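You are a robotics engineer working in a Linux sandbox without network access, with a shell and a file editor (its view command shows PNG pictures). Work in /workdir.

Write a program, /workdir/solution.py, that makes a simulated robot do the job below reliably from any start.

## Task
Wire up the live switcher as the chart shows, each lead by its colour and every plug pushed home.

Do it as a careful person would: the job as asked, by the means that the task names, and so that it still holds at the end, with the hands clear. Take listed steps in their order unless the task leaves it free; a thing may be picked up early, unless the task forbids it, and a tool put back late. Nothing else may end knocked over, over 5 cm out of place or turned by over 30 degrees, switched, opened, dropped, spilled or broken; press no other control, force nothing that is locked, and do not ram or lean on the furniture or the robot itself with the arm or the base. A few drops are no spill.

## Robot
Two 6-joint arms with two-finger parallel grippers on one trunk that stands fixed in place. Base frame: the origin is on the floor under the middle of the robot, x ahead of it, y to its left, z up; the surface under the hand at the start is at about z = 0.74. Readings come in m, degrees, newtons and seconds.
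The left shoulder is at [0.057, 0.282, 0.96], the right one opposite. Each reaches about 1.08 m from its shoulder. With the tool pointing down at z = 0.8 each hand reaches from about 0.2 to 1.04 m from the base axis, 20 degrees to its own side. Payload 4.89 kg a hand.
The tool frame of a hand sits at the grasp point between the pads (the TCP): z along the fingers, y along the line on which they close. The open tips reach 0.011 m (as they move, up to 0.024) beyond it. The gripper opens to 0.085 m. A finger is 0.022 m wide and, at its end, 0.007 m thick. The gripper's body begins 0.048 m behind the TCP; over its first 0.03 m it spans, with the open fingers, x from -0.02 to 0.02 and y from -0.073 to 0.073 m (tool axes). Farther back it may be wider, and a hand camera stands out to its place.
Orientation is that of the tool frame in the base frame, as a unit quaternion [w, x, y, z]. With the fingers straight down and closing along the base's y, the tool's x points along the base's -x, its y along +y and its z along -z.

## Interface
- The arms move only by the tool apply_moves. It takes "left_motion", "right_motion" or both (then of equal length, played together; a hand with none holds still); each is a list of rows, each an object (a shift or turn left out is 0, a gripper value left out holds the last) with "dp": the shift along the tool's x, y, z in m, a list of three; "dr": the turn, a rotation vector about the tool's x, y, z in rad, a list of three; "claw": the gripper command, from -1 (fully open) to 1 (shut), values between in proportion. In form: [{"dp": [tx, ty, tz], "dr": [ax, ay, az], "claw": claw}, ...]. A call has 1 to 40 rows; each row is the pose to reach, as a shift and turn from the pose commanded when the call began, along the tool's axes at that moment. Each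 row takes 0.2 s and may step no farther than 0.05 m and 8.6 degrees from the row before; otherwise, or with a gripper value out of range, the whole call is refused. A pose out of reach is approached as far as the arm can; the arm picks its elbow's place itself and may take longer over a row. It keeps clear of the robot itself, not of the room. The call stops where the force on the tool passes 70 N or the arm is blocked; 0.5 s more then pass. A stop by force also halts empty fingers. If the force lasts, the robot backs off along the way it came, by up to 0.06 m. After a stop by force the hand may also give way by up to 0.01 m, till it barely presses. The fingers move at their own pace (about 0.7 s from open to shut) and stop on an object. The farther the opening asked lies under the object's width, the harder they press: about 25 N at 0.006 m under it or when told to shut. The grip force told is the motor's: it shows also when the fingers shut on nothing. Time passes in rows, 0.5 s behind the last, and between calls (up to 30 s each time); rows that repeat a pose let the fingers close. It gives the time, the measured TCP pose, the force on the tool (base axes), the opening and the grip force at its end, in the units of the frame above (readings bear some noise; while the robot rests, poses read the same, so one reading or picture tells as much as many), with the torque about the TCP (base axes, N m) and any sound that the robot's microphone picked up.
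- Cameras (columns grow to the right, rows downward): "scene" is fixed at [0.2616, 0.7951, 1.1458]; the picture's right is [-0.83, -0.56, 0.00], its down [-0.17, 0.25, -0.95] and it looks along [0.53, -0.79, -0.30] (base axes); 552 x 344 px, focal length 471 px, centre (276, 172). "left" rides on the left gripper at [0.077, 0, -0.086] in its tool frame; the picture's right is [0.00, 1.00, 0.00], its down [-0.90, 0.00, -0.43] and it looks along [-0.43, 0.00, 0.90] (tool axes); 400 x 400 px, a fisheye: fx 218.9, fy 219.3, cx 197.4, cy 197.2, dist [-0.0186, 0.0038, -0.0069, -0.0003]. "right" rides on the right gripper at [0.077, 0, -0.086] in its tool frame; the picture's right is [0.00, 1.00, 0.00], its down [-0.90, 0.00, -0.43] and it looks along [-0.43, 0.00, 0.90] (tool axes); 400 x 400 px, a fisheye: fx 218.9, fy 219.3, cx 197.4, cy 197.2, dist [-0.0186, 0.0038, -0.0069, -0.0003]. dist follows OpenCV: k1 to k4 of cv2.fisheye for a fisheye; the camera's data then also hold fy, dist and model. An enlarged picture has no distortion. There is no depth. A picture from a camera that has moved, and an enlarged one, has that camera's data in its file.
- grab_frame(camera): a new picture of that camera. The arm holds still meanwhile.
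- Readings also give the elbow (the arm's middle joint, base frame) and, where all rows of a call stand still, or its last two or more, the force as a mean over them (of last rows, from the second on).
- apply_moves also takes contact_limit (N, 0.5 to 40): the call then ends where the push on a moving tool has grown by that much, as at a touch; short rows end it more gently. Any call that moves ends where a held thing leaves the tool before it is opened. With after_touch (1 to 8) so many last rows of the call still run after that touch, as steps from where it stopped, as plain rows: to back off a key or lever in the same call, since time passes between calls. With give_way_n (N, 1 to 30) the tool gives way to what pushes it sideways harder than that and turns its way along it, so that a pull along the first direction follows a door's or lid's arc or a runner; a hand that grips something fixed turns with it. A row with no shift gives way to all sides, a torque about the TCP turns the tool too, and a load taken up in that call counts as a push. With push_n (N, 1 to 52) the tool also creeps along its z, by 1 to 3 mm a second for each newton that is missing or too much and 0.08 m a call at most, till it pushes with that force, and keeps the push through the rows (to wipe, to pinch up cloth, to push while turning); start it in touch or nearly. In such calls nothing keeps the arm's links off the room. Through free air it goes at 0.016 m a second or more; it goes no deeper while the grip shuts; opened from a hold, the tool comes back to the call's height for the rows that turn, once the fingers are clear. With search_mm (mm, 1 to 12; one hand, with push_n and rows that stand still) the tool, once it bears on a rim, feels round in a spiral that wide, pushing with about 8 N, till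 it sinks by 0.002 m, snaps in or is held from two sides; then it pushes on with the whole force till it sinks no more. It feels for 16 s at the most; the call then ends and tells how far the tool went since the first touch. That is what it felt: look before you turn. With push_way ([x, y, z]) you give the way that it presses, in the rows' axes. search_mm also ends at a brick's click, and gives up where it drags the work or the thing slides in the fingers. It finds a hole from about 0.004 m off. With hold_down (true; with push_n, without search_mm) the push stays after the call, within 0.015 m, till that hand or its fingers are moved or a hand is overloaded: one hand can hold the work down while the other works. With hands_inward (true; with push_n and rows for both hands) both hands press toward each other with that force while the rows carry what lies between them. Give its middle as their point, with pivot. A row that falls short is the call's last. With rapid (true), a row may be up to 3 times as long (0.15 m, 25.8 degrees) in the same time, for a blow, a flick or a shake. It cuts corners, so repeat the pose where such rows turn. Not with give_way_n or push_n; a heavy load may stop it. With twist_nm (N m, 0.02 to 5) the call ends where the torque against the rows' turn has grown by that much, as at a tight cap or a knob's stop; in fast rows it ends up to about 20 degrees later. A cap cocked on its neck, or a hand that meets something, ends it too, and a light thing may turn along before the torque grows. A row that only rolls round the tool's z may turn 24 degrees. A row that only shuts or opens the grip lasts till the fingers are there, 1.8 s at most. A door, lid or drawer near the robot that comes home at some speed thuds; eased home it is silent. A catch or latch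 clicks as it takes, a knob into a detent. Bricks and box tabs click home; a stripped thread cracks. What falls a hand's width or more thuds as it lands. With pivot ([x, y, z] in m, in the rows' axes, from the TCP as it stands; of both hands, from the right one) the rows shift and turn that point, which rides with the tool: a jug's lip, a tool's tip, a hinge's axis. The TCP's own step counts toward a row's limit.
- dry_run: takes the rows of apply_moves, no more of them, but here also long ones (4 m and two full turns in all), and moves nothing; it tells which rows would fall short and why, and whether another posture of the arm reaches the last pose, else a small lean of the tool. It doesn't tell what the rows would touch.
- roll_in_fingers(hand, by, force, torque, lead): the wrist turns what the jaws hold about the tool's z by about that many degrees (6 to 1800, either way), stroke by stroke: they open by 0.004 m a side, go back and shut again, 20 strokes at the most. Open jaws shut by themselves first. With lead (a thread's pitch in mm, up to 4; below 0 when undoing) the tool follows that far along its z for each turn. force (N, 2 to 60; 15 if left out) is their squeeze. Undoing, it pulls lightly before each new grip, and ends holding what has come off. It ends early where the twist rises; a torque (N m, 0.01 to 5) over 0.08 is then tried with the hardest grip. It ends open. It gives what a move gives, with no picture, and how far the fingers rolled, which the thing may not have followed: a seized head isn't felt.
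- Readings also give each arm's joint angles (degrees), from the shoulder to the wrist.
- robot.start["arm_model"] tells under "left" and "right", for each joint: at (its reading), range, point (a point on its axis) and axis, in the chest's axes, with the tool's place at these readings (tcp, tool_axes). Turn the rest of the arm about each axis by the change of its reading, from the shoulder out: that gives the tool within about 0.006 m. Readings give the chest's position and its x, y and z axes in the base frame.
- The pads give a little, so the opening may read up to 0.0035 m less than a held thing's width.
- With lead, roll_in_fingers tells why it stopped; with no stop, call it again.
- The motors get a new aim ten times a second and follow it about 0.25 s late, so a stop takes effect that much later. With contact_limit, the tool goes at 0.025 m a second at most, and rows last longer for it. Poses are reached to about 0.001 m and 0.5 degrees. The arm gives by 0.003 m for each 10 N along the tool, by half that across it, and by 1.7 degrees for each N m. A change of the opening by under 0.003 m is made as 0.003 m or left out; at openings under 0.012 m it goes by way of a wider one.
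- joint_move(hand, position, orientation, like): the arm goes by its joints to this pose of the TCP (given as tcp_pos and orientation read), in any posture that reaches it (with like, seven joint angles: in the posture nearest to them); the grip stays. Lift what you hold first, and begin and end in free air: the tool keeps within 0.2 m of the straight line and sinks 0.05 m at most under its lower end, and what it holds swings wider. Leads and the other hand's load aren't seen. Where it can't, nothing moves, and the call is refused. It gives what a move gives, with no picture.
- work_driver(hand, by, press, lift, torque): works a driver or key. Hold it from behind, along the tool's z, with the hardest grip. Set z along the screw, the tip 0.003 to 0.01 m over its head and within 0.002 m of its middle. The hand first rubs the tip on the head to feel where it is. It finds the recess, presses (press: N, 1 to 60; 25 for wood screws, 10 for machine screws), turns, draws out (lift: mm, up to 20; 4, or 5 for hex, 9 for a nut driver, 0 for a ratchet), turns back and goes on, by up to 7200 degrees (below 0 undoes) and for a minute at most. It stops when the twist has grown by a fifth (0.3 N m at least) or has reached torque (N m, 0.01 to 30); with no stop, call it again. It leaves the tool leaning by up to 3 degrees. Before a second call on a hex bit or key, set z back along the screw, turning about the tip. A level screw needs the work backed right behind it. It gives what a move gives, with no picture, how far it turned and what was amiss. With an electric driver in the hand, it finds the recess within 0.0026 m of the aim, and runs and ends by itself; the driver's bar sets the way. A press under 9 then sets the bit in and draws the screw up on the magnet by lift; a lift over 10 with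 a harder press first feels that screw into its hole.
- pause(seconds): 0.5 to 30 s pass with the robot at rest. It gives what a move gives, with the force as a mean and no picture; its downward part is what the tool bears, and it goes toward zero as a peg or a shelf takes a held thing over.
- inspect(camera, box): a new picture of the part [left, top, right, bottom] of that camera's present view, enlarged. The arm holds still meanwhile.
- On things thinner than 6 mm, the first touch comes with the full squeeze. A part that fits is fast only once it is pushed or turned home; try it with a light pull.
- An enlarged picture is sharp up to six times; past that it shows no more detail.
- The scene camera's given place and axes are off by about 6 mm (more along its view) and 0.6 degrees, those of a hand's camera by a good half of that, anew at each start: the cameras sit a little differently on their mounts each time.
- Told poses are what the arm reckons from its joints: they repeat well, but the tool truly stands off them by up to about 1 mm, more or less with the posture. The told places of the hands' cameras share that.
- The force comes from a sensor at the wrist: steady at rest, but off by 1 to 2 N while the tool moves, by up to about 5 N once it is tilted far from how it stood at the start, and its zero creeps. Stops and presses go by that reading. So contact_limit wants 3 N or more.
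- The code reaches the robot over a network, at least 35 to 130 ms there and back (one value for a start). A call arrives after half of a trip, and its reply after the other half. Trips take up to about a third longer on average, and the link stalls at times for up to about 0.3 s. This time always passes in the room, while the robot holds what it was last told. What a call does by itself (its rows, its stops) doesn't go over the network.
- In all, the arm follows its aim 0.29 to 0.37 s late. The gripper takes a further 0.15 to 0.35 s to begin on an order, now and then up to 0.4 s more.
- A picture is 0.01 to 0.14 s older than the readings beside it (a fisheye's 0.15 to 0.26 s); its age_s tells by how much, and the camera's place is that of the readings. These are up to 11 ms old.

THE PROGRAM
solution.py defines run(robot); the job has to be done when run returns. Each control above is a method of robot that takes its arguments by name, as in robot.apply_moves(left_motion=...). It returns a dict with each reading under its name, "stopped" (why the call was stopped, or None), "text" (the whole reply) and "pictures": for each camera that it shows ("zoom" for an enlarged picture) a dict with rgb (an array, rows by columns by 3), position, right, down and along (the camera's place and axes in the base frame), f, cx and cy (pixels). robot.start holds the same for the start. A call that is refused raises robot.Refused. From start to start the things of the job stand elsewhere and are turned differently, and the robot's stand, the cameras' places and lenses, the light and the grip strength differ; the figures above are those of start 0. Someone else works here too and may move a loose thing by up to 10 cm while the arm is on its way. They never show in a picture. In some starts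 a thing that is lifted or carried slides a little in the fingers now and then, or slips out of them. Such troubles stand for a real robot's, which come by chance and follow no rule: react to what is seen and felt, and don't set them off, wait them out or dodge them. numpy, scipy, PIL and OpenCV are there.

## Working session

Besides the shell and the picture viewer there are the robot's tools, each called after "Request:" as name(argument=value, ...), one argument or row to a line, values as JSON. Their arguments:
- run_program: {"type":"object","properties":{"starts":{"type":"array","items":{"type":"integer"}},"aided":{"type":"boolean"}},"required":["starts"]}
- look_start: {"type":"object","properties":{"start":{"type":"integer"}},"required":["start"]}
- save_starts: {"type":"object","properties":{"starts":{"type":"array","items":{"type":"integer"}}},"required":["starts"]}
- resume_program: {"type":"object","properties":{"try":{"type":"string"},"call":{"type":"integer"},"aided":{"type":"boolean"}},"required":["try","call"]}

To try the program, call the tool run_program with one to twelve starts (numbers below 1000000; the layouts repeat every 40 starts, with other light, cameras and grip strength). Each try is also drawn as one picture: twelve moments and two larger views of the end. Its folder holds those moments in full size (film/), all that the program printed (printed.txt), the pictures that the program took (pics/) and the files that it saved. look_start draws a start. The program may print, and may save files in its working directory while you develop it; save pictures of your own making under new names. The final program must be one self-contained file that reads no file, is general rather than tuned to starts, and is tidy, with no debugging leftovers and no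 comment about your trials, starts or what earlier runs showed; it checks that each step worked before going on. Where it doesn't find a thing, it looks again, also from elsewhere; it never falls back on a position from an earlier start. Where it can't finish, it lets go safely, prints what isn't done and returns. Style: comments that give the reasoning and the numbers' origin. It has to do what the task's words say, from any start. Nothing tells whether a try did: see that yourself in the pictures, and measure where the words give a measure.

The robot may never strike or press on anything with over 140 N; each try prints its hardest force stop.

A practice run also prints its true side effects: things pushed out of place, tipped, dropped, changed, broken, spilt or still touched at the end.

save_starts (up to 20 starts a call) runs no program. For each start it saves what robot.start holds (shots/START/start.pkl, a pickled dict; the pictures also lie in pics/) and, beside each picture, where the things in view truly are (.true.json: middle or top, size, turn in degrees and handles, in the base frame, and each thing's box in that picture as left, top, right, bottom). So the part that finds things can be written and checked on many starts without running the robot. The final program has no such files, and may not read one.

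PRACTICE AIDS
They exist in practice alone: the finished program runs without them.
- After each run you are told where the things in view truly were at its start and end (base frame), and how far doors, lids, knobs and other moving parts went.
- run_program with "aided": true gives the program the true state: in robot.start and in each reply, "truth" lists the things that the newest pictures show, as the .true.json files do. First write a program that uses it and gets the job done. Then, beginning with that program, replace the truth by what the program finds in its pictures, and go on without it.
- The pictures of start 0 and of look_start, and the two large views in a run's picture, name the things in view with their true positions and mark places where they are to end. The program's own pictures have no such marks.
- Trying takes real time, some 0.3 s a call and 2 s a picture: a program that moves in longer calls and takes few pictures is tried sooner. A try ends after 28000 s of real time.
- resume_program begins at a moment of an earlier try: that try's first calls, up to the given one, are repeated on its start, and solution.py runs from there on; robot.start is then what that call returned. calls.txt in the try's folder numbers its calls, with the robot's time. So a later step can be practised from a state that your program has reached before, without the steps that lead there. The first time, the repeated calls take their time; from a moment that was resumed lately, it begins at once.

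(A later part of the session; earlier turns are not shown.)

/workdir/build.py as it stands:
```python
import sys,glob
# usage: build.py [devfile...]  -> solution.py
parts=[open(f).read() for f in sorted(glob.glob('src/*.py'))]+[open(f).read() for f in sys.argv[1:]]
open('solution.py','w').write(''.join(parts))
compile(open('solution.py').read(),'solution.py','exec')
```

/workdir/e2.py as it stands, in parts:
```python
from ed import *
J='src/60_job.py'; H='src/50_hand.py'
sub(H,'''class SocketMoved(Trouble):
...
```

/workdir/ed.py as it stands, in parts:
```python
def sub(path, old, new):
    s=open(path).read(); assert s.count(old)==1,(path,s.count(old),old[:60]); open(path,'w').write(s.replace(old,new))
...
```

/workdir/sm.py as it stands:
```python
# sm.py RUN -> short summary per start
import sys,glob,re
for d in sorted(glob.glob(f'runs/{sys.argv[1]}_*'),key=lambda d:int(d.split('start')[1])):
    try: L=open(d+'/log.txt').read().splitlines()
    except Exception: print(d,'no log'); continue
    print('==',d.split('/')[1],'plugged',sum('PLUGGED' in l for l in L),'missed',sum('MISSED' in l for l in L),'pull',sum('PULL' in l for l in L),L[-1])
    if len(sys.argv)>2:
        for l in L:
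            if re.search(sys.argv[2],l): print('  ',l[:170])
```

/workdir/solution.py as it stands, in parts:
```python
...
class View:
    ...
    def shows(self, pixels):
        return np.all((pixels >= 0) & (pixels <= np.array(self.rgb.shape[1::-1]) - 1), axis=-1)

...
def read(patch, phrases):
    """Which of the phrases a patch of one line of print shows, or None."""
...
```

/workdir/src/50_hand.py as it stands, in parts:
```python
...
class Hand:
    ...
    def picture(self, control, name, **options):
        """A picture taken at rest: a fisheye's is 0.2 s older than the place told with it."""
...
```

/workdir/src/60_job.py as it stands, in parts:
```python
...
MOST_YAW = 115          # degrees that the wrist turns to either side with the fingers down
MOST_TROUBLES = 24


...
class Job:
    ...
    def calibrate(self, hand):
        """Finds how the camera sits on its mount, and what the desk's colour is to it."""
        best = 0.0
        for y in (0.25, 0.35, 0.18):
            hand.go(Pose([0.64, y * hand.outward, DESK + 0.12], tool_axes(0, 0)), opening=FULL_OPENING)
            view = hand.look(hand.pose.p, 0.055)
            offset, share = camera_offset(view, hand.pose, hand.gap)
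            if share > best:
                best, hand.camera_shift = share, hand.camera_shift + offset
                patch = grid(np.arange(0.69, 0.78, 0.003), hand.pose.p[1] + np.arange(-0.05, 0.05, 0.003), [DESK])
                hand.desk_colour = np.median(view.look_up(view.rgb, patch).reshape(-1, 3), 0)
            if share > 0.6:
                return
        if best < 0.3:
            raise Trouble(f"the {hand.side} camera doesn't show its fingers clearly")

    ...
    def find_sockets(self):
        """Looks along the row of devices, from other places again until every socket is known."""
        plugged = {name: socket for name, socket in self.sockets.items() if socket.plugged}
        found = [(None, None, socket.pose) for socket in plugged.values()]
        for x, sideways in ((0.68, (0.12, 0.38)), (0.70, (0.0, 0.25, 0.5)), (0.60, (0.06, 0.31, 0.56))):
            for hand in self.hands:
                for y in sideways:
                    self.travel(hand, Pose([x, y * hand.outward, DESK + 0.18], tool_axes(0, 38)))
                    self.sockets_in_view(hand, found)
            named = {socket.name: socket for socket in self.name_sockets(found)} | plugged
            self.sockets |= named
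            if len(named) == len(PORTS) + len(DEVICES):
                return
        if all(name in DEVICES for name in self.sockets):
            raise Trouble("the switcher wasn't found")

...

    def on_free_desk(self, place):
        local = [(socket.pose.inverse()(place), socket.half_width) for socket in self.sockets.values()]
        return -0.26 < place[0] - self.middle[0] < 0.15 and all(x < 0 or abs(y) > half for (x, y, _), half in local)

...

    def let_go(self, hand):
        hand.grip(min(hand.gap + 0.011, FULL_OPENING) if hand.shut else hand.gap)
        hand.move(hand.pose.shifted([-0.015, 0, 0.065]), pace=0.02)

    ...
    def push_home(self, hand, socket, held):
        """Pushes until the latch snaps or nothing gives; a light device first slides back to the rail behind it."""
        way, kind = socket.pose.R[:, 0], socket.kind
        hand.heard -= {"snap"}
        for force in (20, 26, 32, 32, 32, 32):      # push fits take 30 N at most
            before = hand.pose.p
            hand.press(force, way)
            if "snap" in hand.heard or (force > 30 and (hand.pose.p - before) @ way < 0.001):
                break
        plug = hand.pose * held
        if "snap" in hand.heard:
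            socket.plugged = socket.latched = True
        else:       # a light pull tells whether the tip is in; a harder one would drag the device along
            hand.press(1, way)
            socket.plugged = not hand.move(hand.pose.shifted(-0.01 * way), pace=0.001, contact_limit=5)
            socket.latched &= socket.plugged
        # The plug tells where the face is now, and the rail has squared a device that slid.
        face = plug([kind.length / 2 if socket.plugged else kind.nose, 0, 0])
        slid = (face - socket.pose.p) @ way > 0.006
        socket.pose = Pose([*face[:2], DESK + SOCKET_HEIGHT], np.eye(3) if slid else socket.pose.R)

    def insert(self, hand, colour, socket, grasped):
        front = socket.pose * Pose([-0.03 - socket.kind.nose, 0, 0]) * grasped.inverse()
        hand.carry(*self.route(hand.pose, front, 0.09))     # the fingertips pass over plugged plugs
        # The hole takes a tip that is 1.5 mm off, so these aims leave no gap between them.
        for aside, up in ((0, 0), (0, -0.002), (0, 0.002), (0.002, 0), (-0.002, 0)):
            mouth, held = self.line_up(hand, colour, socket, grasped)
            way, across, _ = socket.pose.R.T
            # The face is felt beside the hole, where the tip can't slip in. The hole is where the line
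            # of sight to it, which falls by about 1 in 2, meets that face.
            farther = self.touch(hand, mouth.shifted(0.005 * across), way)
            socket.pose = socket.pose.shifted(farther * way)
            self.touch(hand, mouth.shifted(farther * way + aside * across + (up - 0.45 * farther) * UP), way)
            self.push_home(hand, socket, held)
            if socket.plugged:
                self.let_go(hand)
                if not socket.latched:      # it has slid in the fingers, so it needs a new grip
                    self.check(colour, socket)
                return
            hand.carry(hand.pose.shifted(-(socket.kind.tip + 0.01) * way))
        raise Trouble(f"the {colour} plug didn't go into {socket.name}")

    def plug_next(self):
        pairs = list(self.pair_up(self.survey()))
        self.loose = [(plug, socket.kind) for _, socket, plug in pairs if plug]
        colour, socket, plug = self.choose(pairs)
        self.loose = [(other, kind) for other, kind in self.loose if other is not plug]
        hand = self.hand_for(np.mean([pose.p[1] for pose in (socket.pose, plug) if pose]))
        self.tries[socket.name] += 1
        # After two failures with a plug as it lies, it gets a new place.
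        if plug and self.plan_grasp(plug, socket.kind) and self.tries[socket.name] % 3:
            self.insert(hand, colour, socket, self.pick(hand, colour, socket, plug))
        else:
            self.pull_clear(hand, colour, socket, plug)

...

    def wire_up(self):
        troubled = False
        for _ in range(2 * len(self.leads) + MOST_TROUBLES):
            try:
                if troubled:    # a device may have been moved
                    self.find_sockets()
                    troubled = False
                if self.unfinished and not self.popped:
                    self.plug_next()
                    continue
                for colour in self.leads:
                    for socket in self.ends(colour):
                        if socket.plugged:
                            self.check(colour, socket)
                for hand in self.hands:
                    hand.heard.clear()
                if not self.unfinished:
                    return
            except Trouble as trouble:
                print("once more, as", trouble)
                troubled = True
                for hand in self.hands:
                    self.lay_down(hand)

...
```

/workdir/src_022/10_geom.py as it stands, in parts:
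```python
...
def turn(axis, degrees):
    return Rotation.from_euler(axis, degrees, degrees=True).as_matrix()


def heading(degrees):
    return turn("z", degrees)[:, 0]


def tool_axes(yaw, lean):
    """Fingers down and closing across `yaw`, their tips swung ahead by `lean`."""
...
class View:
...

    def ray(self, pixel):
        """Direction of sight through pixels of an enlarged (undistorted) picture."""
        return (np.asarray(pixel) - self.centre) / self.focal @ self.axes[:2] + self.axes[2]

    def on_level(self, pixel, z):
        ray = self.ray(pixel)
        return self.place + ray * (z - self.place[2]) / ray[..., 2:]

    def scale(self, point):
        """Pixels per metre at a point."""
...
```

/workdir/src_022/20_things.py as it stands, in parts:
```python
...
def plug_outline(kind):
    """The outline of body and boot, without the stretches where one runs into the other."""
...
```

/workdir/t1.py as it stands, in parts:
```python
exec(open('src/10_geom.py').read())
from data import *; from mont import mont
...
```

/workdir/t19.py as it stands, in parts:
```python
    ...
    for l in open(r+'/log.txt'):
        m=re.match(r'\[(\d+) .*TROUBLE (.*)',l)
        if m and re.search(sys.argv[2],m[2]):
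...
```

```bash
cd /workdir && cat runs/02[0-6]_start*/log.txt | grep TROUBLE | sed 's/.*TROUBLE//' | sed -E 's/(yellow|green|blue|orange)/C/; s/[0-9.]+/N/g' | cut -c1-90 | sort | uniq -c | sort -rn; grep -B6 -A3 TROUBLE runs/026_start59/log.txt | cut -c1-200; grep -B6 -A3 TROUBLE runs/026_start57/log.txt | cut -c1-200; python3 sm.py 026 'MISSED|STUCK' | cut -c1-200
```

```text
     45  the jaws shut to N m instead of N m
     39  the left hand was stopped in row N (left hand): the force on the tool changed by as much 
     29  the fingers met something N m above the desk
      7  the C plug is no longer between the fingers
      3  the C plug sits so that the hand would meet a device
      2  there is no room for the fingers round the C plug
      2  the socket MICROPHONE OUT isn't where it was
      2  the right hand was stopped in row N (right hand): the held thing left the tool
      2  the right hand was stopped in row N (right hand): the force on the tool changed by as muc
      2  the C plug doesn't sit squarely between the fingers
      2  the C plug didn't go into SWITCHER CAM N
      1  the socket SWITCHER CAM N isn't where it was
      1  the C plug isn't where it was
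[125 t=202]   call {'push_n': 20} [0.8244, -0.1741, 0.7986] [-16.5, 0.7, 2.8] None ['heard: snap']
[125 t=202]   PLUGGED SWITCHER USB (0.8509 -0.1738 0.7800) [10.8  0.2 -0.5] 0.7deg
[137 t=213] survey y 0.688 0.328 3, 0.686 -0.060 -4; o 0.766 -0.394 -17; g 0.778 0.248 8; b 0.785 -0.543 -14
[137 t=213] CHOOSE yellow SWITCHER CAM 2 (0.6857 -0.0597 0.7462) y-3.9 p-1.6 r-2.8
[144 t=235]   pinched right 1.2 above, gap 0.0213 (0.6768 -0.0596 0.7665) y174.9 p14.7 r-180.0
[146 t=244]   held 0.60 mid (0.7908 -0.0914 0.7807) y-0.2 p4.1 r-0.2 chg [-0.2 -0.1 -0. ] 4deg TRUE [0.792, -0.092, 0.78] y-1 tilt92
[146 t=244] TROUBLE the yellow plug doesn't sit squarely between the fingers
[167 t=277] sockets sw PHONES 0.852 -0.006 -0; MICROPHONE OUT 0.818 0.126 6; sw MIC 0.852 0.035 -0; CAMERA OUT 0.852 0.267 0; sw CAM 2 0.847 -0.091 -0; sw CAM 1 0.847 -0.050 -0; sw OUT 0.850 -0.132 0;
[176 t=284] survey y 0.679 0.321 18, 0.747 -0.090 2; o 0.766 -0.394 -17; g 0.778 0.248 8; b 0.785 -0.543 -14
[176 t=284] CHOOSE yellow SWITCHER CAM 2 (0.7469 -0.0904 0.7450) y2.5 p-0.1 r2.8
[106 t=149]   call {'push_n': 20} [0.8286, -0.124, 0.8015] [-20.7, -1.8, 2.3] None ['heard: snap']
[106 t=149]   PLUGGED SWITCHER USB (0.8510 -0.1239 0.7800) [12.1  0.   0. ] 1.2deg
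[119 t=160] survey y 0.729 0.371 -7, 0.686 -0.018 -7; o 0.726 -0.352 -39; g 0.763 0.295 11; b 0.730 -0.084 9, 0.794 -0.469 9
[119 t=160] CHOOSE blue SWITCHER OUT (0.7299 -0.0839 0.7449) y9.4 p0.2 r-2.2
[126 t=179]   pinched right 0.8 above, gap 0.0201 (0.7228 -0.0856 0.7661) y-170.6 p15.0 r180.0
[127 t=182]   call {'contact_limit': 6} [0.723, -0.0856, 0.8235] [0.0, 0.3, -0.5] stopped in row 7 (right hand): the held thing left the tool; the commanded pose is now the measured one ['stopped in r
[127 t=182] TROUBLE the right hand was stopped in row 7 (right hand): the held thing left the tool
[149 t=208] sockets sw PHONES 0.848 0.042 -0; sw CAM 1 0.848 0.000 -0; MICROPHONE OUT 0.843 0.174 6; sw MIC 0.852 0.085 -1; CAMERA OUT 0.845 0.319 1; sw OUT 0.849 -0.083 0; sw CAM 2 0.849 -0.041 -0; s
[160 t=215] survey y 0.729 0.371 -7, 0.686 -0.018 -6; o 0.726 -0.352 -39; g 0.763 0.294 11; b 0.733 -0.082 11, 0.794 -0.468 9
[160 t=215] CHOOSE blue SWITCHER OUT (0.7331 -0.0815 0.7445) y10.8 p0.9 r-0.4
== 026_start48 plugged 8 missed 0 pull 1 [420 t=752] cpu 62
== 026_start50 plugged 8 missed 0 pull 1 [387 t=666] cpu 51
== 026_start55 plugged 8 missed 0 pull 0 [300 t=510] cpu 34
== 026_start56 plugged 8 missed 0 pull 1 [386 t=662] cpu 51
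== 026_start57 plugged 8 missed 0 pull 0 [350 t=606] cpu 44
== 026_start59 plugged 8 missed 0 pull 0 [330 t=614] cpu 46
== 026_start60 plugged 8 missed 0 pull 0 [302 t=558] cpu 34
== 026_start61 plugged 8 missed 0 pull 0 [315 t=552] cpu 36
== 026_start66 plugged 8 missed 0 pull 0 [296 t=542] cpu 35
== 026_start67 plugged 8 missed 0 pull 0 [285 t=522] cpu 34
== 026_start68 plugged 8 missed 0 pull 0 [305 t=532] cpu 40
== 026_start69 plugged 8 missed 0 pull 0 [289 t=553] cpu 34
```

View /workdir/runs/026_start48/film.png

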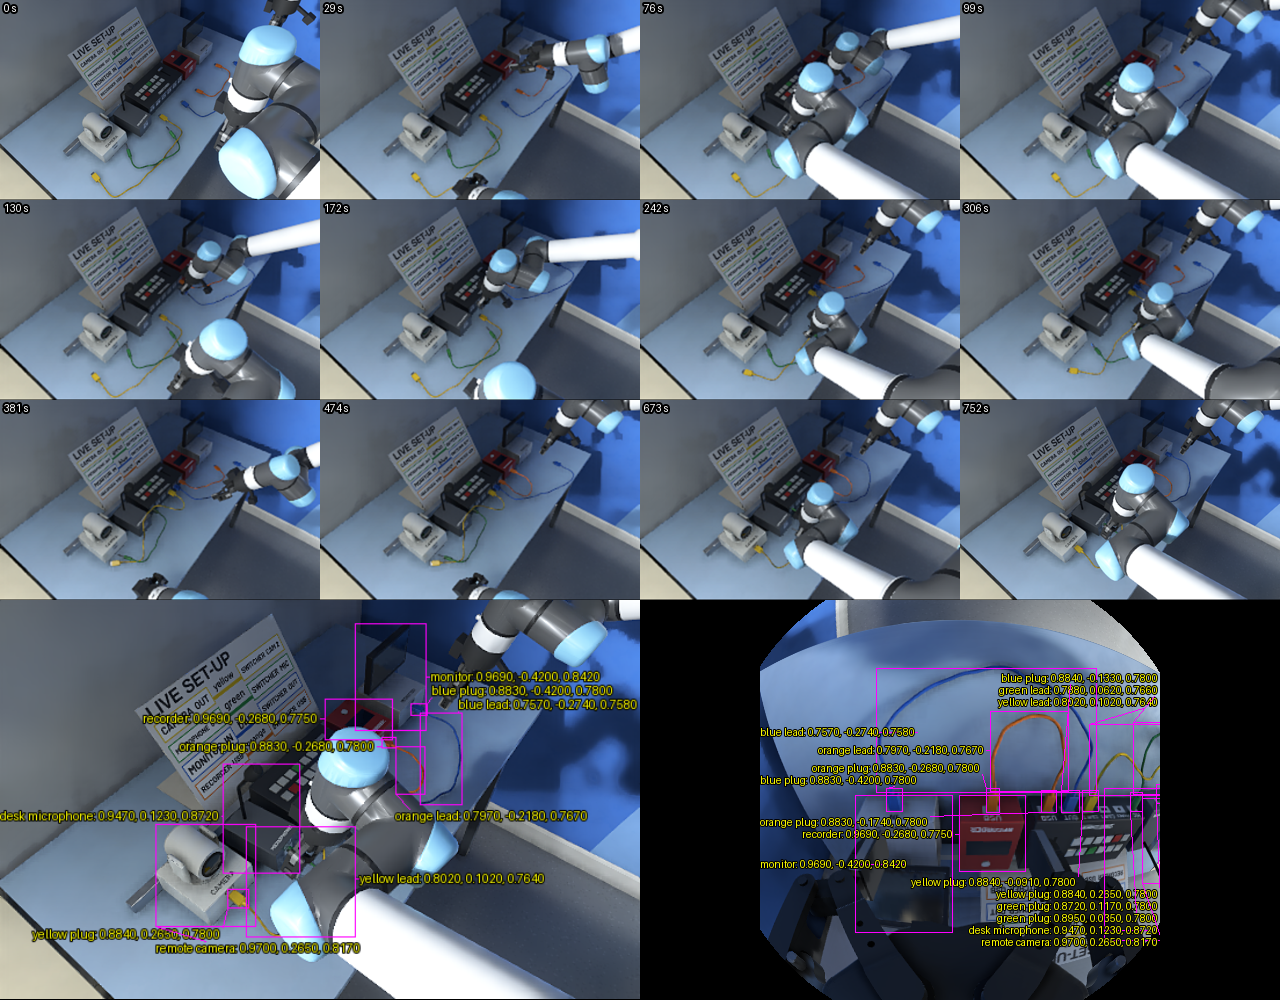

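```bash
cd /workdir && cat > src/00_head.py <<'E'
"""Wires up the live switcher as its chart shows.

The hands' cameras find the sockets and read their labels and the chart. Then, one plug at a time,
the desk is surveyed, a plug is taken from above, plug and hole are sighted in one picture, the face
is felt for, and the plug is pushed until its latch snaps. In the end every plug is looked at again.

The cameras give no depth, so things are placed by their known sizes and heights. Lengths are in
metres, angles in degrees unless they are spreads of a fit, and all poses are in the base frame
unless it says otherwise.
"""
E
python3 build.py && python3 - <<'E'
import ast,collections
src=open('solution.py').read(); t=ast.parse(src)
defs=set(); uses=collections.Counter()
for n in ast.walk(t):
    if isinstance(n,(ast.FunctionDef,ast.ClassDef)): defs.add(n.name)
    if isinstance(n,ast.Name):
        if isinstance(n.ctx,ast.Store): defs.add(n.id)
        else: uses[n.id]+=1
    if isinstance(n,ast.Attribute):
        if isinstance(n.ctx,ast.Store): defs.add(n.attr)
        else: uses[n.attr]+=1
    if isinstance(n,ast.alias): defs.add(n.asname or n.name)
print('unused',[d for d in defs if not uses[d]])
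for f in ast.walk(t):
    if isinstance(f,ast.FunctionDef):
        st={n.id for n in ast.walk(f) if isinstance(n,ast.Name) and isinstance(n.ctx,ast.Store)}|{a.arg for a in f.args.args}
        ld={n.id for n in ast.walk(f) if isinstance(n,ast.Name) and isinstance(n.ctx,ast.Load)}
        if st-ld-{'_','self'}: print(f.name,st-ld-{'_','self'})
print(len(src.splitlines()), max(map(len,src.splitlines())))
E
grep -n -i 'start [0-9]\|trial\|run \|debug\|truth\|open(' solution.py
```

```text
unused ['heading', 'on_level', '__mul__', '_', '__call__', 'run', '__init__']
1270 119
403:    coloured, outline, trials = blur(lead_tint(view, colour), 1.0), plug_outline(kind), []
417:            trials.append((score.max(), pose))
418:    guesses = [pose for _, pose in sorted(trials, key=lambda trial: -trial[0])[:3]]
```

```bash
cd /workdir && python3 - <<'E'
from ed import *
p='src/10_geom.py'
sub(p,'''def heading(degrees):
    return turn("z", degrees)[:, 0]


''','')
sub(p,'''    def ray(self, pixel):
        """Direction of sight through pixels of an enlarged (undistorted) picture."""
        return (np.asarray(pixel) - self.centre) / self.focal @ self.axes[:2] + self.axes[2]

    def on_level(self, pixel, z):
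        ray = self.ray(pixel)
        return self.place + ray * (z - self.place[2]) / ray[..., 2:]

''','')
p='src/20_things.py'
sub(p,'plug_outline(kind), []\n    steps','plug_outline(kind), []\n    steps')
s=open(p).read().replace('coloured, outline, trials =','coloured, outline, matches =').replace('trials.append','matches.append').replace('sorted(trials, key=lambda trial: -trial[0])','sorted(matches, key=lambda match: -match[0])')
open(p,'w').write(s)
p='src/60_job.py'
sub(p,'''MOST_TROUBLES = 24
''','''MOST_TROUBLES = 24      # three new attempts for each of the eight plugs
''')
sub(p,'''        best = 0.0
        for y in (0.25, 0.35, 0.18):
''','''        best = 0.0
        for y in (0.25, 0.35, 0.18):        # a cord behind a pad spoils its outline, so other places follow
''')
sub(p,'''        for x, sideways in ((0.68, (0.12, 0.38)), (0.70, (0.0, 0.25, 0.5)), (0.60, (0.06, 0.31, 0.56))):
''','''        # One look takes in 0.3 m of the row. Later rounds look between the first ones, and from farther back.
        for x, sideways in ((0.68, (0.12, 0.38)), (0.70, (0.0, 0.25, 0.5)), (0.60, (0.06, 0.31, 0.56))):
''')
sub(p,'''    def on_free_desk(self, place):
''','''    def on_free_desk(self, place):
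        """Before or between the devices; colours elsewhere belong to the chart, the keys or the room."""
''')
sub(p,'''    def let_go(self, hand):
''','''    def let_go(self, hand):
        """Opens only so far that the fingers stay clear of the next plug, and lifts the hand."""
''')
sub(p,'''    def insert(self, hand, colour, socket, grasped):
''','''    def insert(self, hand, colour, socket, grasped):
        """Carries a held plug to its socket and pushes it home, with another aim after each miss."""
''')
sub(p,'''    def wire_up(self):
''','''    def wire_up(self):
        """Plugs in what is still open and checks it all; after a trouble it looks the devices over anew."""
''')
sub(p,'''    def plug_next(self):
''','''    def plug_next(self):
        """Surveys the desk anew, since each cord moves its neighbours, and deals with one plug."""
''')
sub(p,'''        """Pushes until the latch snaps or nothing gives; a light device first slides back to the rail behind it."""
''','''        """Pushes until the latch snaps or nothing gives; a light device may first slide back to its rail."""
''')
E
grep -n 'trial' src/*.py; python3 build.py dev/log.py; awk 'length>120{print FILENAME": "FNR": "length}' src/*.py; grep -n 'on_level\|heading\|\.ray' *.py dev/*.py | grep -v '^t[0-9]' | head
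```

```text
(no output)
```

Request:
run_program(
  starts=[1005,2008,3018,4021,5025,6016,7019,8003,9013,10010,11028,12022],
  aided=true,
)

```text
start 1005: the program ran to its end; ended at 596 s after 334 calls; force stops 0; side effects: none; picture: runs/027_start1005/film.png
truly, at the start (base frame, m): yellow lead middle [0.681, 0.229, 0.743]; yellow plug middle [0.809, 0.4, 0.746], turned -101.0 degrees; yellow plug middle [0.761, 0.024, 0.746], turned -101.0 degrees; green lead middle [0.703, 0.26, 0.743]; green plug middle [0.799, 0.35, 0.747], turned -99.0 degrees; green plug middle [0.758, 0.143, 0.747], turned -100.0 degrees; blue lead middle [0.663, -0.241, 0.743]; blue plug middle [0.79, -0.062, 0.746], turned -100.0 degrees; blue plug middle [0.723, -0.447, 0.746], turned -98.0 degrees; orange lead middle [0.685, -0.242, 0.745]; orange plug middle [0.71, -0.121, 0.746], turned -71.0 degrees; orange plug middle [0.783, -0.322, 0.745], turned -74.0 degrees; desk microphone middle [0.888, 0.173, 0.872], turned -88.0 degrees; remote camera middle [0.919, 0.307, 0.817], turned -88.0 degrees
truly, at the end (base frame, m): yellow lead middle [0.719, 0.13, 0.757]; yellow plug middle [0.833, 0.305, 0.78], turned -88.0 degrees; yellow plug middle [0.834, -0.041, 0.78], turned -90.0 degrees; green lead middle [0.736, 0.116, 0.771]; green plug middle [0.821, 0.17, 0.78], turned -88.0 degrees; green plug middle [0.845, 0.085, 0.78], turned -90.0 degrees; blue lead middle [0.707, -0.225, 0.758]; blue plug middle [0.834, -0.083, 0.78], turned -90.0 degrees; blue plug middle [0.833, -0.37, 0.78], turned -90.0 degrees; orange lead middle [0.745, -0.171, 0.768]; orange plug middle [0.834, -0.124, 0.78], turned -91.0 degrees; orange plug middle [0.829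, -0.223, 0.78], turned -89.0 degrees; desk microphone middle [0.896, 0.173, 0.872], turned -88.0 degrees; remote camera middle [0.919, 0.307, 0.817], turned -88.0 degrees; recorder middle [0.915, -0.222, 0.775], turned -89.0 degrees; monitor middle [0.919, -0.37, 0.842], turned -90.0 degrees
once more, as the left hand was stopped in row 4 (left hand): the held thing left th
done: every plug is home

start 2008: the program ran to its end; ended at 668 s after 402 calls; force stops 0; side effects: none; picture: runs/027_start2008/film.png
truly, at the start (base frame, m): yellow lead middle [0.763, 0.217, 0.744]; yellow plug middle [0.887, 0.391, 0.746], turned -98.0 degrees; yellow plug middle [0.847, 0.024, 0.746], turned -91.0 degrees; green lead middle [0.749, 0.187, 0.745]; green plug middle [0.863, 0.237, 0.747], turned -123.0 degrees; green plug middle [0.776, 0.066, 0.747], turned -110.0 degrees; blue lead middle [0.68, -0.27, 0.743]; blue plug middle [0.812, -0.096, 0.746], turned -101.0 degrees; blue plug middle [0.741, -0.479, 0.746], turned -100.0 degrees; orange lead middle [0.74, -0.311, 0.743]; orange plug middle [0.799, -0.202, 0.745], turned -86.0 degrees; orange plug middle [0.812, -0.411, 0.745], turned -86.0 degrees; desk microphone middle [0.938, 0.122, 0.872], turned -86.0 degrees
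truly, at the end (base frame, m): yellow lead middle [0.777, 0.092, 0.759]; yellow plug middle [0.885, 0.264, 0.78], turned -90.0 degrees; yellow plug middle [0.884, -0.091, 0.78], turned -90.0 degrees; green lead middle [0.791, 0.062, 0.761]; green plug middle [0.876, 0.117, 0.78], turned -86.0 degrees; green plug middle [0.895, 0.034, 0.78], turned -90.0 degrees; blue lead middle [0.757, -0.275, 0.757]; blue plug middle [0.884, -0.133, 0.78], turned -90.0 degrees; blue plug middle [0.884, -0.421, 0.78], turned -90.0 degrees; orange lead middle [0.798, -0.219, 0.766]; orange plug middle [0.884, -0.175, 0.78], turned -91.0 degrees; orange plug middle [0.884, -0.268, 0.78], turned -90.0 degrees; desk microphone middle [0.952, 0.123, 0.872], turned -86.0 degrees; remote camera middle [0.971, 0.265, 0.817], turned -90.0 degrees; recorder middle [0.97, -0.268, 0.775], turned -90.0 degrees; monitor middle [0.97, -0.42, 0.842], turned -90.0 degrees
once more, as the fingers met something 0.006 m above the desk
once more, as the fingers met something 0.006 m above the desk
done: every plug is home

start 3018: the program ran to its end; ended at 535 s after 311 calls; force stops 0; side effects: none; picture: runs/027_start3018/film.png
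truly, at the start (base frame, m): yellow lead middle [0.625, 0.194, 0.743]; yellow plug middle [0.686, 0.404, 0.746], turned -79.0 degrees; yellow plug middle [0.758, 0.021, 0.746], turned -79.0 degrees; green lead middle [0.675, 0.219, 0.743]; green plug middle [0.756, 0.321, 0.747], turned -92.0 degrees; green plug middle [0.748, 0.111, 0.747], turned -92.0 degrees; blue lead middle [0.616, -0.229, 0.743]; blue plug middle [0.76, -0.064, 0.746], turned -104.0 degrees; blue plug middle [0.663, -0.442, 0.746], turned -104.0 degrees; orange lead middle [0.686, -0.244, 0.743]; orange plug middle [0.75, -0.137, 0.745], turned -89.0 degrees; orange plug middle [0.755, -0.347, 0.745], turned -89.0 degrees
truly, at the end (base frame, m): yellow lead middle [0.721, 0.135, 0.757]; yellow plug middle [0.832, 0.308, 0.78], turned -92.0 degrees; yellow plug middle [0.834, -0.041, 0.78], turned -90.0 degrees; green lead middle [0.747, 0.131, 0.776]; green plug middle [0.845, 0.179, 0.78], turned -90.0 degrees; green plug middle [0.845, 0.085, 0.78], turned -90.0 degrees; blue lead middle [0.707, -0.225, 0.757]; blue plug middle [0.834, -0.083, 0.78], turned -90.0 degrees; blue plug middle [0.834, -0.37, 0.78], turned -90.0 degrees; orange lead middle [0.749, -0.173, 0.768]; orange plug middle [0.834, -0.125, 0.78], turned -91.0 degrees; orange plug middle [0.834, -0.226, 0.78], turned -90.0 degrees; remote camera middle [0.918, 0.305, 0.817], turned -92.0 degrees; desk microphone middle [0.92, 0.179, 0.872], turned -90.0 degrees; recorder middle [0.92, -0.225, 0.775], turned -90.0 degrees; monitor middle [0.92, -0.37, 0.842], turned -90.0 degrees
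done: every plug is home

start 4021: the program ran to its end; ended at 584 s after 342 calls; force stops 0; side effects: none; picture: runs/027_start4021/film.png
truly, at the start (base frame, m): yellow lead middle [0.611, 0.119, 0.743]; yellow plug middle [0.705, 0.316, 0.746], turned -89.0 degrees; yellow plug middle [0.713, -0.074, 0.746], turned -89.0 degrees; green lead middle [0.663, 0.137, 0.743]; green plug middle [0.74, 0.241, 0.747], turned -90.0 degrees; green plug middle [0.738, 0.031, 0.747], turned -90.0 degrees; blue lead middle [0.681, -0.291, 0.744]; blue plug middle [0.78, -0.083, 0.746], turned -92.0 degrees; blue plug middle [0.762, -0.473, 0.746], turned -93.0 degrees; orange lead middle [0.686, -0.252, 0.744]; orange plug middle [0.789, -0.185, 0.745], turned -115.0 degrees; orange plug middle [0.704, -0.374, 0.746], turned -113.0 degrees; remote camera middle [0.92, 0.265, 0.817], turned -90.0 degrees; desk microphone middle [0.92, 0.13, 0.872], turned -90.0 degrees; monitor middle [0.902, -0.425, 0.842], turned -92.0 degrees
truly, at the end (base frame, m): yellow lead middle [0.724, 0.087, 0.757]; yellow plug middle [0.834, 0.265, 0.78], turned -90.0 degrees; yellow plug middle [0.834, -0.091, 0.78], turned -90.0 degrees; green lead middle [0.748, 0.081, 0.768]; green plug middle [0.845, 0.13, 0.78], turned -90.0 degrees; green plug middle [0.845, 0.034, 0.78], turned -90.0 degrees; blue lead middle [0.71, -0.309, 0.759]; blue plug middle [0.834, -0.133, 0.78], turned -90.0 degrees; blue plug middle [0.819, -0.422, 0.78], turned -92.0 degrees; orange lead middle [0.749, -0.222, 0.766]; orange plug middle [0.834, -0.175, 0.78], turned -91.0 degrees; orange plug middle [0.834, -0.276, 0.78], turned -89.0 degrees; monitor middle [0.905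, -0.425, 0.842], turned -92.0 degrees; desk microphone middle [0.921, 0.129, 0.872], turned -90.0 degrees; remote camera middle [0.921, 0.265, 0.817], turned -90.0 degrees; recorder middle [0.92, -0.275, 0.775], turned -90.0 degrees
once more, as the right hand was stopped in row 16 (right hand): the held thing left
done: every plug is home

start 5025: the program ran to its end; ended at 1324 s after 809 calls; force stops 0; side effects: none; picture: runs/027_start5025/film.png
truly, at the start (base frame, m): yellow lead middle [0.692, 0.289, 0.743]; yellow plug middle [0.809, 0.473, 0.746], turned -96.0 degrees; yellow plug middle [0.771, 0.085, 0.746], turned -96.0 degrees; green lead middle [0.694, 0.232, 0.743]; green plug middle [0.772, 0.336, 0.747], turned -91.0 degrees; green plug middle [0.769, 0.126, 0.747], turned -91.0 degrees; blue lead middle [0.691, -0.165, 0.744]; blue plug middle [0.774, 0.026, 0.746], turned -93.0 degrees; blue plug middle [0.796, -0.361, 0.746], turned -90.0 degrees; orange lead middle [0.684, -0.106, 0.744]; orange plug middle [0.784, -0.033, 0.745], turned -112.0 degrees; orange plug middle [0.707, -0.226, 0.746], turned -111.0 degrees; remote camera middle [0.918, 0.375, 0.817], turned -87.0 degrees; desk microphone middle [0.895, 0.221, 0.872], turned -91.0 degrees; recorder middle [0.919, -0.175, 0.775], turned -90.0 degrees; monitor middle [0.919, -0.32, 0.842], turned -90.0 degrees
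truly, at the end (base frame, m): yellow lead middle [0.723, 0.188, 0.757]; yellow plug middle [0.832, 0.371, 0.78], turned -87.0 degrees; yellow plug middle [0.834, 0.008, 0.78], turned -90.0 degrees; green lead middle [0.739, 0.171, 0.771]; green plug middle [0.828, 0.222, 0.78], turned -91.0 degrees; green plug middle [0.845, 0.134, 0.78], turned -89.0 degrees; blue lead middle [0.736, -0.178, 0.762]; blue plug middle [0.833, -0.031, 0.78], turned -96.0 degrees; blue plug middle [0.834, -0.321, 0.78], turned -90.0 degrees; orange lead middle [0.762, -0.107, 0.771]; orange plug middle [0.834, -0.075, 0.78], turned 90.0 degrees; orange plug middle [0.834, -0.176, 0.779], turned -89.0 degrees; desk microphone middle [0.903, 0.221, 0.872], turned -91.0 degrees; remote camera middle [0.918, 0.375, 0.817], turned -87.0 degrees; recorder middle [0.92, -0.175, 0.775], turned -90.0 degrees; monitor middle [0.92, -0.32, 0.842], turned -90.0 degrees
once more, as the fingers met something 0.005 m above the desk
once more, as the fingers met something 0.005 m above the desk
once more, as the left hand was stopped in row 5 (right hand): the held thing left t
once more, as the fingers met something 0.006 m above the desk
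once more, as the orange cord can't be taken either
once more, as the orange cord can't be taken either
once more, as the orange cord can't be taken either
once more, as the orange cord can't be taken either
once more, as the orange cord can't be taken either
once more, as the orange cord can't be taken either
once more, as the orange cord can't be taken either
once more, as the orange cord can't be taken either
once more, as the orange cord can't be taken either
done: every plug is home

start 6016: the program ran to its end; ended at 525 s after 308 calls; force stops 0; side effects: none; picture: runs/027_start6016/film.png
truly, at the start (base frame, m): yellow lead middle [0.694, 0.245, 0.744]; yellow plug middle [0.813, 0.427, 0.746], turned -97.0 degrees; yellow plug middle [0.766, 0.04, 0.746], turned -96.0 degrees; green lead middle [0.642, 0.219, 0.746]; green plug middle [0.71, 0.323, 0.748], turned -90.0 degrees; green plug middle [0.73, 0.127, 0.747], turned -81.0 degrees; blue lead middle [0.676, -0.221, 0.743]; blue plug middle [0.763, -0.022, 0.746], turned -87.0 degrees; blue plug middle [0.781, -0.411, 0.746], turned -88.0 degrees; orange lead middle [0.665, -0.236, 0.747]; orange plug middle [0.708, -0.131, 0.746], turned -86.0 degrees; orange plug middle [0.756, -0.297, 0.745], turned -58.0 degrees; monitor middle [0.92, -0.37, 0.842], turned -90.0 degrees; recorder middle [0.893, -0.222, 0.775], turned -92.0 degrees
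truly, at the end (base frame, m): yellow lead middle [0.732, 0.146, 0.759]; yellow plug middle [0.834, 0.322, 0.78], turned -91.0 degrees; yellow plug middle [0.834, -0.041, 0.78], turned -90.0 degrees; green lead middle [0.75, 0.128, 0.762]; green plug middle [0.845, 0.18, 0.78], turned -90.0 degrees; green plug middle [0.845, 0.085, 0.78], turned -89.0 degrees; blue lead middle [0.707, -0.225, 0.758]; blue plug middle [0.834, -0.083, 0.78], turned -90.0 degrees; blue plug middle [0.834, -0.37, 0.78], turned -90.0 degrees; orange lead middle [0.739, -0.163, 0.769]; orange plug middle [0.834, -0.125, 0.78], turned -91.0 degrees; orange plug middle [0.815, -0.22, 0.78], turned -92.0 degrees; recorder middle [0.901, -0.223, 0.775], turned -92.0 degrees; desk microphone middle [0.92, 0.18, 0.872], turned -90.0 degrees; remote camera middle [0.92, 0.321, 0.817], turned -91.0 degrees; monitor middle [0.92, -0.37, 0.842], turned -90.0 degrees
done: every plug is home

start 7019: the program ran to its end; ended at 543 s after 300 calls; force stops 0; side effects: none; picture: runs/027_start7019/film.png
truly, at the start (base frame, m): yellow lead middle [0.588, 0.135, 0.724]; yellow plug middle [0.686, 0.326, 0.748], turned -87.0 degrees; yellow plug middle [0.684, -0.06, 0.748], turned -95.0 degrees; green lead middle [0.716, 0.142, 0.743]; green plug middle [0.788, 0.25, 0.747], turned -88.0 degrees; green plug middle [0.797, 0.04, 0.747], turned -88.0 degrees; blue lead middle [0.69, -0.352, 0.744]; blue plug middle [0.783, -0.156, 0.746], turned -91.0 degrees; blue plug middle [0.784, -0.546, 0.746], turned -90.0 degrees; orange lead middle [0.69, -0.31, 0.744]; orange plug middle [0.742, -0.205, 0.746], turned -89.0 degrees; orange plug middle [0.771, -0.404,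 0.745], turned -83.0 degrees; monitor middle [0.919, -0.42, 0.842], turned -90.0 degrees; recorder middle [0.907, -0.268, 0.775], turned -91.0 degrees; desk microphone middle [0.885, 0.133, 0.872], turned -84.0 degrees; switcher middle [0.919, -0.07, 0.78], turned -90.0 degrees
truly, at the end (base frame, m): yellow lead middle [0.723, 0.086, 0.757]; yellow plug middle [0.834, 0.264, 0.78], turned -90.0 degrees; yellow plug middle [0.834, -0.091, 0.78], turned -90.0 degrees; green lead middle [0.734, 0.065, 0.771]; green plug middle [0.817, 0.125, 0.78], turned -84.0 degrees; green plug middle [0.845, 0.034, 0.78], turned -90.0 degrees; blue lead middle [0.713, -0.294, 0.757]; blue plug middle [0.834, -0.133, 0.78], turned -90.0 degrees; blue plug middle [0.834, -0.421, 0.78], turned -90.0 degrees; orange lead middle [0.745, -0.218, 0.764]; orange plug middle [0.834, -0.175, 0.78], turned -91.0 degrees; orange plug middle [0.827, -0.268, 0.78], turned -90.0 degrees; desk microphone middle [0.892, 0.133, 0.872], turned -84.0 degrees; recorder middle [0.913, -0.268, 0.775], turned -91.0 degrees; remote camera middle [0.92, 0.265, 0.817], turned -90.0 degrees; monitor middle [0.92, -0.42, 0.842], turned -90.0 degrees
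done: every plug is home

start 8003: the program ran to its end; ended at 574 s after 327 calls; force stops 0; side effects: none; picture: runs/027_start8003/film.png
truly, at the start (base frame, m): yellow lead middle [0.73, 0.214, 0.743]; yellow plug middle [0.862, 0.387, 0.746], turned -101.0 degrees; yellow plug middle [0.787, 0.006, 0.746], turned -99.0 degrees; green lead middle [0.713, 0.135, 0.748]; green plug middle [0.748, 0.267, 0.748], turned -65.0 degrees; green plug middle [0.817, 0.07, 0.747], turned -62.0 degrees; blue lead middle [0.65, -0.298, 0.743]; blue plug middle [0.759, -0.109, 0.746], turned -93.0 degrees; blue plug middle [0.736, -0.498, 0.746], turned -93.0 degrees; orange lead middle [0.701, -0.347, 0.743]; orange plug middle [0.735, -0.228, 0.745], turned -74.0 degrees; orange plug middle [0.794, -0.429, 0.745], turned -74.0 degrees; monitor middle [0.919, -0.42, 0.842], turned -90.0 degrees; recorder middle [0.919, -0.275, 0.775], turned -90.0 degrees; switcher middle [0.919, -0.07, 0.78], turned -90.0 degrees
truly, at the end (base frame, m): yellow lead middle [0.724, 0.087, 0.757]; yellow plug middle [0.835, 0.264, 0.78], turned -90.0 degrees; yellow plug middle [0.834, -0.091, 0.78], turned -90.0 degrees; green lead middle [0.747, 0.075, 0.769]; green plug middle [0.845, 0.12, 0.78], turned -90.0 degrees; green plug middle [0.845, 0.034, 0.78], turned -90.0 degrees; blue lead middle [0.707, -0.275, 0.757]; blue plug middle [0.834, -0.134, 0.78], turned -90.0 degrees; blue plug middle [0.833, -0.421, 0.779], turned -90.0 degrees; orange lead middle [0.749, -0.223, 0.767]; orange plug middle [0.834, -0.175, 0.78], turned -91.0 degrees; orange plug middle [0.834, -0.276, 0.78], turned -90.0 degrees; desk microphone middle [0.92, 0.12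, 0.872], turned -90.0 degrees; remote camera middle [0.921, 0.265, 0.817], turned -90.0 degrees; recorder middle [0.92, -0.275, 0.775], turned -90.0 degrees; monitor middle [0.92, -0.42, 0.842], turned -90.0 degrees
done: every plug is home

start 9013: the program ran to its end; ended at 577 s after 346 calls; force stops 0; side effects: none; picture: runs/027_start9013/film.png
truly, at the start (base frame, m): yellow lead middle [0.699, 0.219, 0.743]; yellow plug middle [0.795, 0.414, 0.746], turned -90.0 degrees; yellow plug middle [0.798, 0.025, 0.746], turned -91.0 degrees; green lead middle [0.701, 0.136, 0.745]; green plug middle [0.674, 0.256, 0.748], turned -44.0 degrees; green plug middle [0.827, 0.142, 0.747], turned -32.0 degrees; blue lead middle [0.678, -0.228, 0.743]; blue plug middle [0.784, -0.038, 0.746], turned -93.0 degrees; blue plug middle [0.767, -0.427, 0.746], turned -93.0 degrees; orange lead middle [0.702, -0.245, 0.743]; orange plug middle [0.777, -0.146, 0.745], turned -95.0 degrees; orange plug middle [0.758, -0.355, 0.745], turned -95.0 degrees; monitor middle [0.903, -0.375, 0.842], turned -94.0 degrees; remote camera middle [0.92, 0.315, 0.817], turned -90.0 degrees; desk microphone middle [0.92, 0.18, 0.872], turned -90.0 degrees; recorder middle [0.92, -0.225, 0.775], turned -90.0 degrees
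truly, at the end (base frame, m): yellow lead middle [0.723, 0.137, 0.757]; yellow plug middle [0.834, 0.315, 0.78], turned -90.0 degrees; yellow plug middle [0.834, -0.041, 0.78], turned -90.0 degrees; green lead middle [0.749, 0.13, 0.765]; green plug middle [0.845, 0.18, 0.78], turned -90.0 degrees; green plug middle [0.845, 0.085, 0.78], turned -89.0 degrees; blue lead middle [0.699, -0.219, 0.758]; blue plug middle [0.834, -0.083, 0.78], turned -90.0 degrees; blue plug middle [0.819, -0.369, 0.78], turned -93.0 degrees; orange lead middle [0.749, -0.173, 0.767]; orange plug middle [0.834, -0.125, 0.78], turned -91.0 degrees; orange plug middle [0.834, -0.225, 0.78], turned -90.0 degrees; monitor middle [0.905, -0.375, 0.842], turned -93.0 degrees; desk microphone middle [0.92, 0.18, 0.872], turned -90.0 degrees; remote camera middle [0.92, 0.315, 0.817], turned -90.0 degrees; recorder middle [0.92, -0.225, 0.775], turned -90.0 degrees
done: every plug is home

start 10010: the program ran to its end; ended at 694 s after 415 calls; force stops 0; side effects: none; picture: runs/027_start10010/film.png
truly, at the start (base frame, m): yellow lead middle [0.684, 0.255, 0.744]; yellow plug middle [0.835, 0.426, 0.746], turned -100.0 degrees; yellow plug middle [0.764, 0.042, 0.746], turned -100.0 degrees; green lead middle [0.658, 0.192, 0.743]; green plug middle [0.716, 0.309, 0.747], turned -80.0 degrees; green plug middle [0.751, 0.102, 0.747], turned -80.0 degrees; blue lead middle [0.659, -0.275, 0.744]; blue plug middle [0.768, -0.083, 0.747], turned -92.0 degrees; blue plug middle [0.748, -0.472, 0.746], turned -92.0 degrees; orange lead middle [0.704, -0.113, 0.743]; orange plug middle [0.801, -0.036, 0.745], turned -109.0 degrees; orange plug middle [0.732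, -0.234, 0.745], turned -109.0 degrees; desk microphone middle [0.911, 0.181, 0.872], turned -94.0 degrees; remote camera middle [0.92, 0.315, 0.817], turned -90.0 degrees
truly, at the end (base frame, m): yellow lead middle [0.71, 0.134, 0.756]; yellow plug middle [0.835, 0.314, 0.78], turned -90.0 degrees; yellow plug middle [0.834, -0.041, 0.78], turned -90.0 degrees; green lead middle [0.746, 0.13, 0.783]; green plug middle [0.843, 0.185, 0.78], turned -94.0 degrees; green plug middle [0.845, 0.084, 0.78], turned -89.0 degrees; blue lead middle [0.707, -0.227, 0.758]; blue plug middle [0.834, -0.083, 0.78], turned -90.0 degrees; blue plug middle [0.834, -0.371, 0.78], turned -90.0 degrees; orange lead middle [0.734, -0.158, 0.767]; orange plug middle [0.834, -0.125, 0.78], turned -91.0 degrees; orange plug middle [0.802, -0.216, 0.78], turned -91.0 degrees; recorder middle [0.888, -0.218, 0.775], turned -92.0 degrees; desk microphone middle [0.918, 0.18, 0.872], turned -94.0 degrees; remote camera middle [0.921, 0.314, 0.817], turned -90.0 degrees; monitor middle [0.92, -0.37, 0.842], turned -90.0 degrees
once more, as the fingers met something 0.005 m above the desk
once more, as the fingers met something 0.005 m above the desk
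done: every plug is home

start 11028: the program ran to its end; ended at 513 s after 300 calls; force stops 0; side effects: none; picture: runs/027_start11028/film.png
truly, at the start (base frame, m): yellow lead middle [0.654, 0.179, 0.743]; yellow plug middle [0.708, 0.39, 0.746], turned -78.0 degrees; yellow plug middle [0.792, 0.009, 0.746], turned -78.0 degrees; green lead middle [0.675, 0.182, 0.743]; green plug middle [0.736, 0.297, 0.747], turned -82.0 degrees; green plug middle [0.766, 0.089, 0.747], turned -82.0 degrees; blue lead middle [0.702, -0.224, 0.744]; blue plug middle [0.799, -0.044, 0.746], turned -102.0 degrees; blue plug middle [0.777, -0.434, 0.746], turned -98.0 degrees; orange lead middle [0.711, -0.209, 0.744]; orange plug middle [0.812, -0.139, 0.745], turned -112.0 degrees; orange plug middle [0.739, -0.325, 0.746], turned -106.0 degrees; monitor middle [0.919, -0.37, 0.842], turned -90.0 degrees; recorder middle [0.919, -0.225, 0.775], turned -90.0 degrees
truly, at the end (base frame, m): yellow lead middle [0.724, 0.137, 0.757]; yellow plug middle [0.835, 0.314, 0.78], turned -90.0 degrees; yellow plug middle [0.834, -0.041, 0.78], turned -90.0 degrees; green lead middle [0.746, 0.127, 0.77]; green plug middle [0.842, 0.178, 0.78], turned -87.0 degrees; green plug middle [0.845, 0.084, 0.78], turned -90.0 degrees; blue lead middle [0.714, -0.247, 0.759]; blue plug middle [0.834, -0.083, 0.78], turned -90.0 degrees; blue plug middle [0.834, -0.37, 0.78], turned -90.0 degrees; orange lead middle [0.749, -0.171, 0.767]; orange plug middle [0.834, -0.125, 0.78], turned -91.0 degrees; orange plug middle [0.834, -0.225, 0.78], turned -90.0 degrees; desk microphone middle [0.917, 0.182, 0.872], turned -87.0 degrees; remote camera middle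 [0.921, 0.315, 0.817], turned -90.0 degrees; recorder middle [0.92, -0.225, 0.775], turned -90.0 degrees; monitor middle [0.92, -0.37, 0.842], turned -90.0 degrees
done: every plug is home

start 12022: the program ran to its end; ended at 548 s after 315 calls; force stops 0; side effects: none; picture: runs/027_start12022/film.png
truly, at the start (base frame, m): yellow lead middle [0.638, 0.174, 0.743]; yellow plug middle [0.712, 0.38, 0.746], turned -83.0 degrees; yellow plug middle [0.761, -0.007, 0.746], turned -83.0 degrees; green lead middle [0.682, 0.215, 0.743]; green plug middle [0.789, 0.288, 0.747], turned -109.0 degrees; green plug middle [0.719, 0.09, 0.747], turned -109.0 degrees; blue lead middle [0.62, -0.248, 0.743]; blue plug middle [0.674, -0.037, 0.746], turned -78.0 degrees; blue plug middle [0.757, -0.418, 0.746], turned -78.0 degrees; orange lead middle [0.727, -0.171, 0.743]; orange plug middle [0.793, -0.066, 0.745], turned -90.0 degrees; orange plug middle [0.792, -0.276, 0.745], turned -90.0 degrees; remote camera middle [0.92, 0.315, 0.817], turned -90.0 degrees; desk microphone middle [0.916, 0.175, 0.872], turned -85.0 degrees; monitor middle [0.919, -0.37, 0.842], turned -90.0 degrees; recorder middle [0.919, -0.225, 0.775], turned -90.0 degrees
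truly, at the end (base frame, m): yellow lead middle [0.724, 0.135, 0.757]; yellow plug middle [0.834, 0.314, 0.78], turned -90.0 degrees; yellow plug middle [0.834, -0.044, 0.78], turned -90.0 degrees; green lead middle [0.745, 0.119, 0.769]; green plug middle [0.842, 0.167, 0.78], turned -85.0 degrees; green plug middle [0.844, 0.082, 0.78], turned -89.0 degrees; blue lead middle [0.706, -0.226, 0.757]; blue plug middle [0.834, -0.086, 0.78], turned -90.0 degrees; blue plug middle [0.834, -0.37, 0.78], turned -90.0 degrees; orange lead middle [0.748, -0.174, 0.768]; orange plug middle [0.834, -0.128, 0.78], turned -91.0 degrees; orange plug middle [0.834, -0.225, 0.78], turned -90.0 degrees; desk microphone middle [0.917, 0.174, 0.872], turned -85.0 degrees; remote camera middle [0.92, 0.315, 0.817], turned -90.0 degrees; monitor middle [0.92, -0.37, 0.842], turned -90.0 degrees; recorder middle [0.92, -0.225, 0.775], turned -90.0 degrees
done: every plug is home
```

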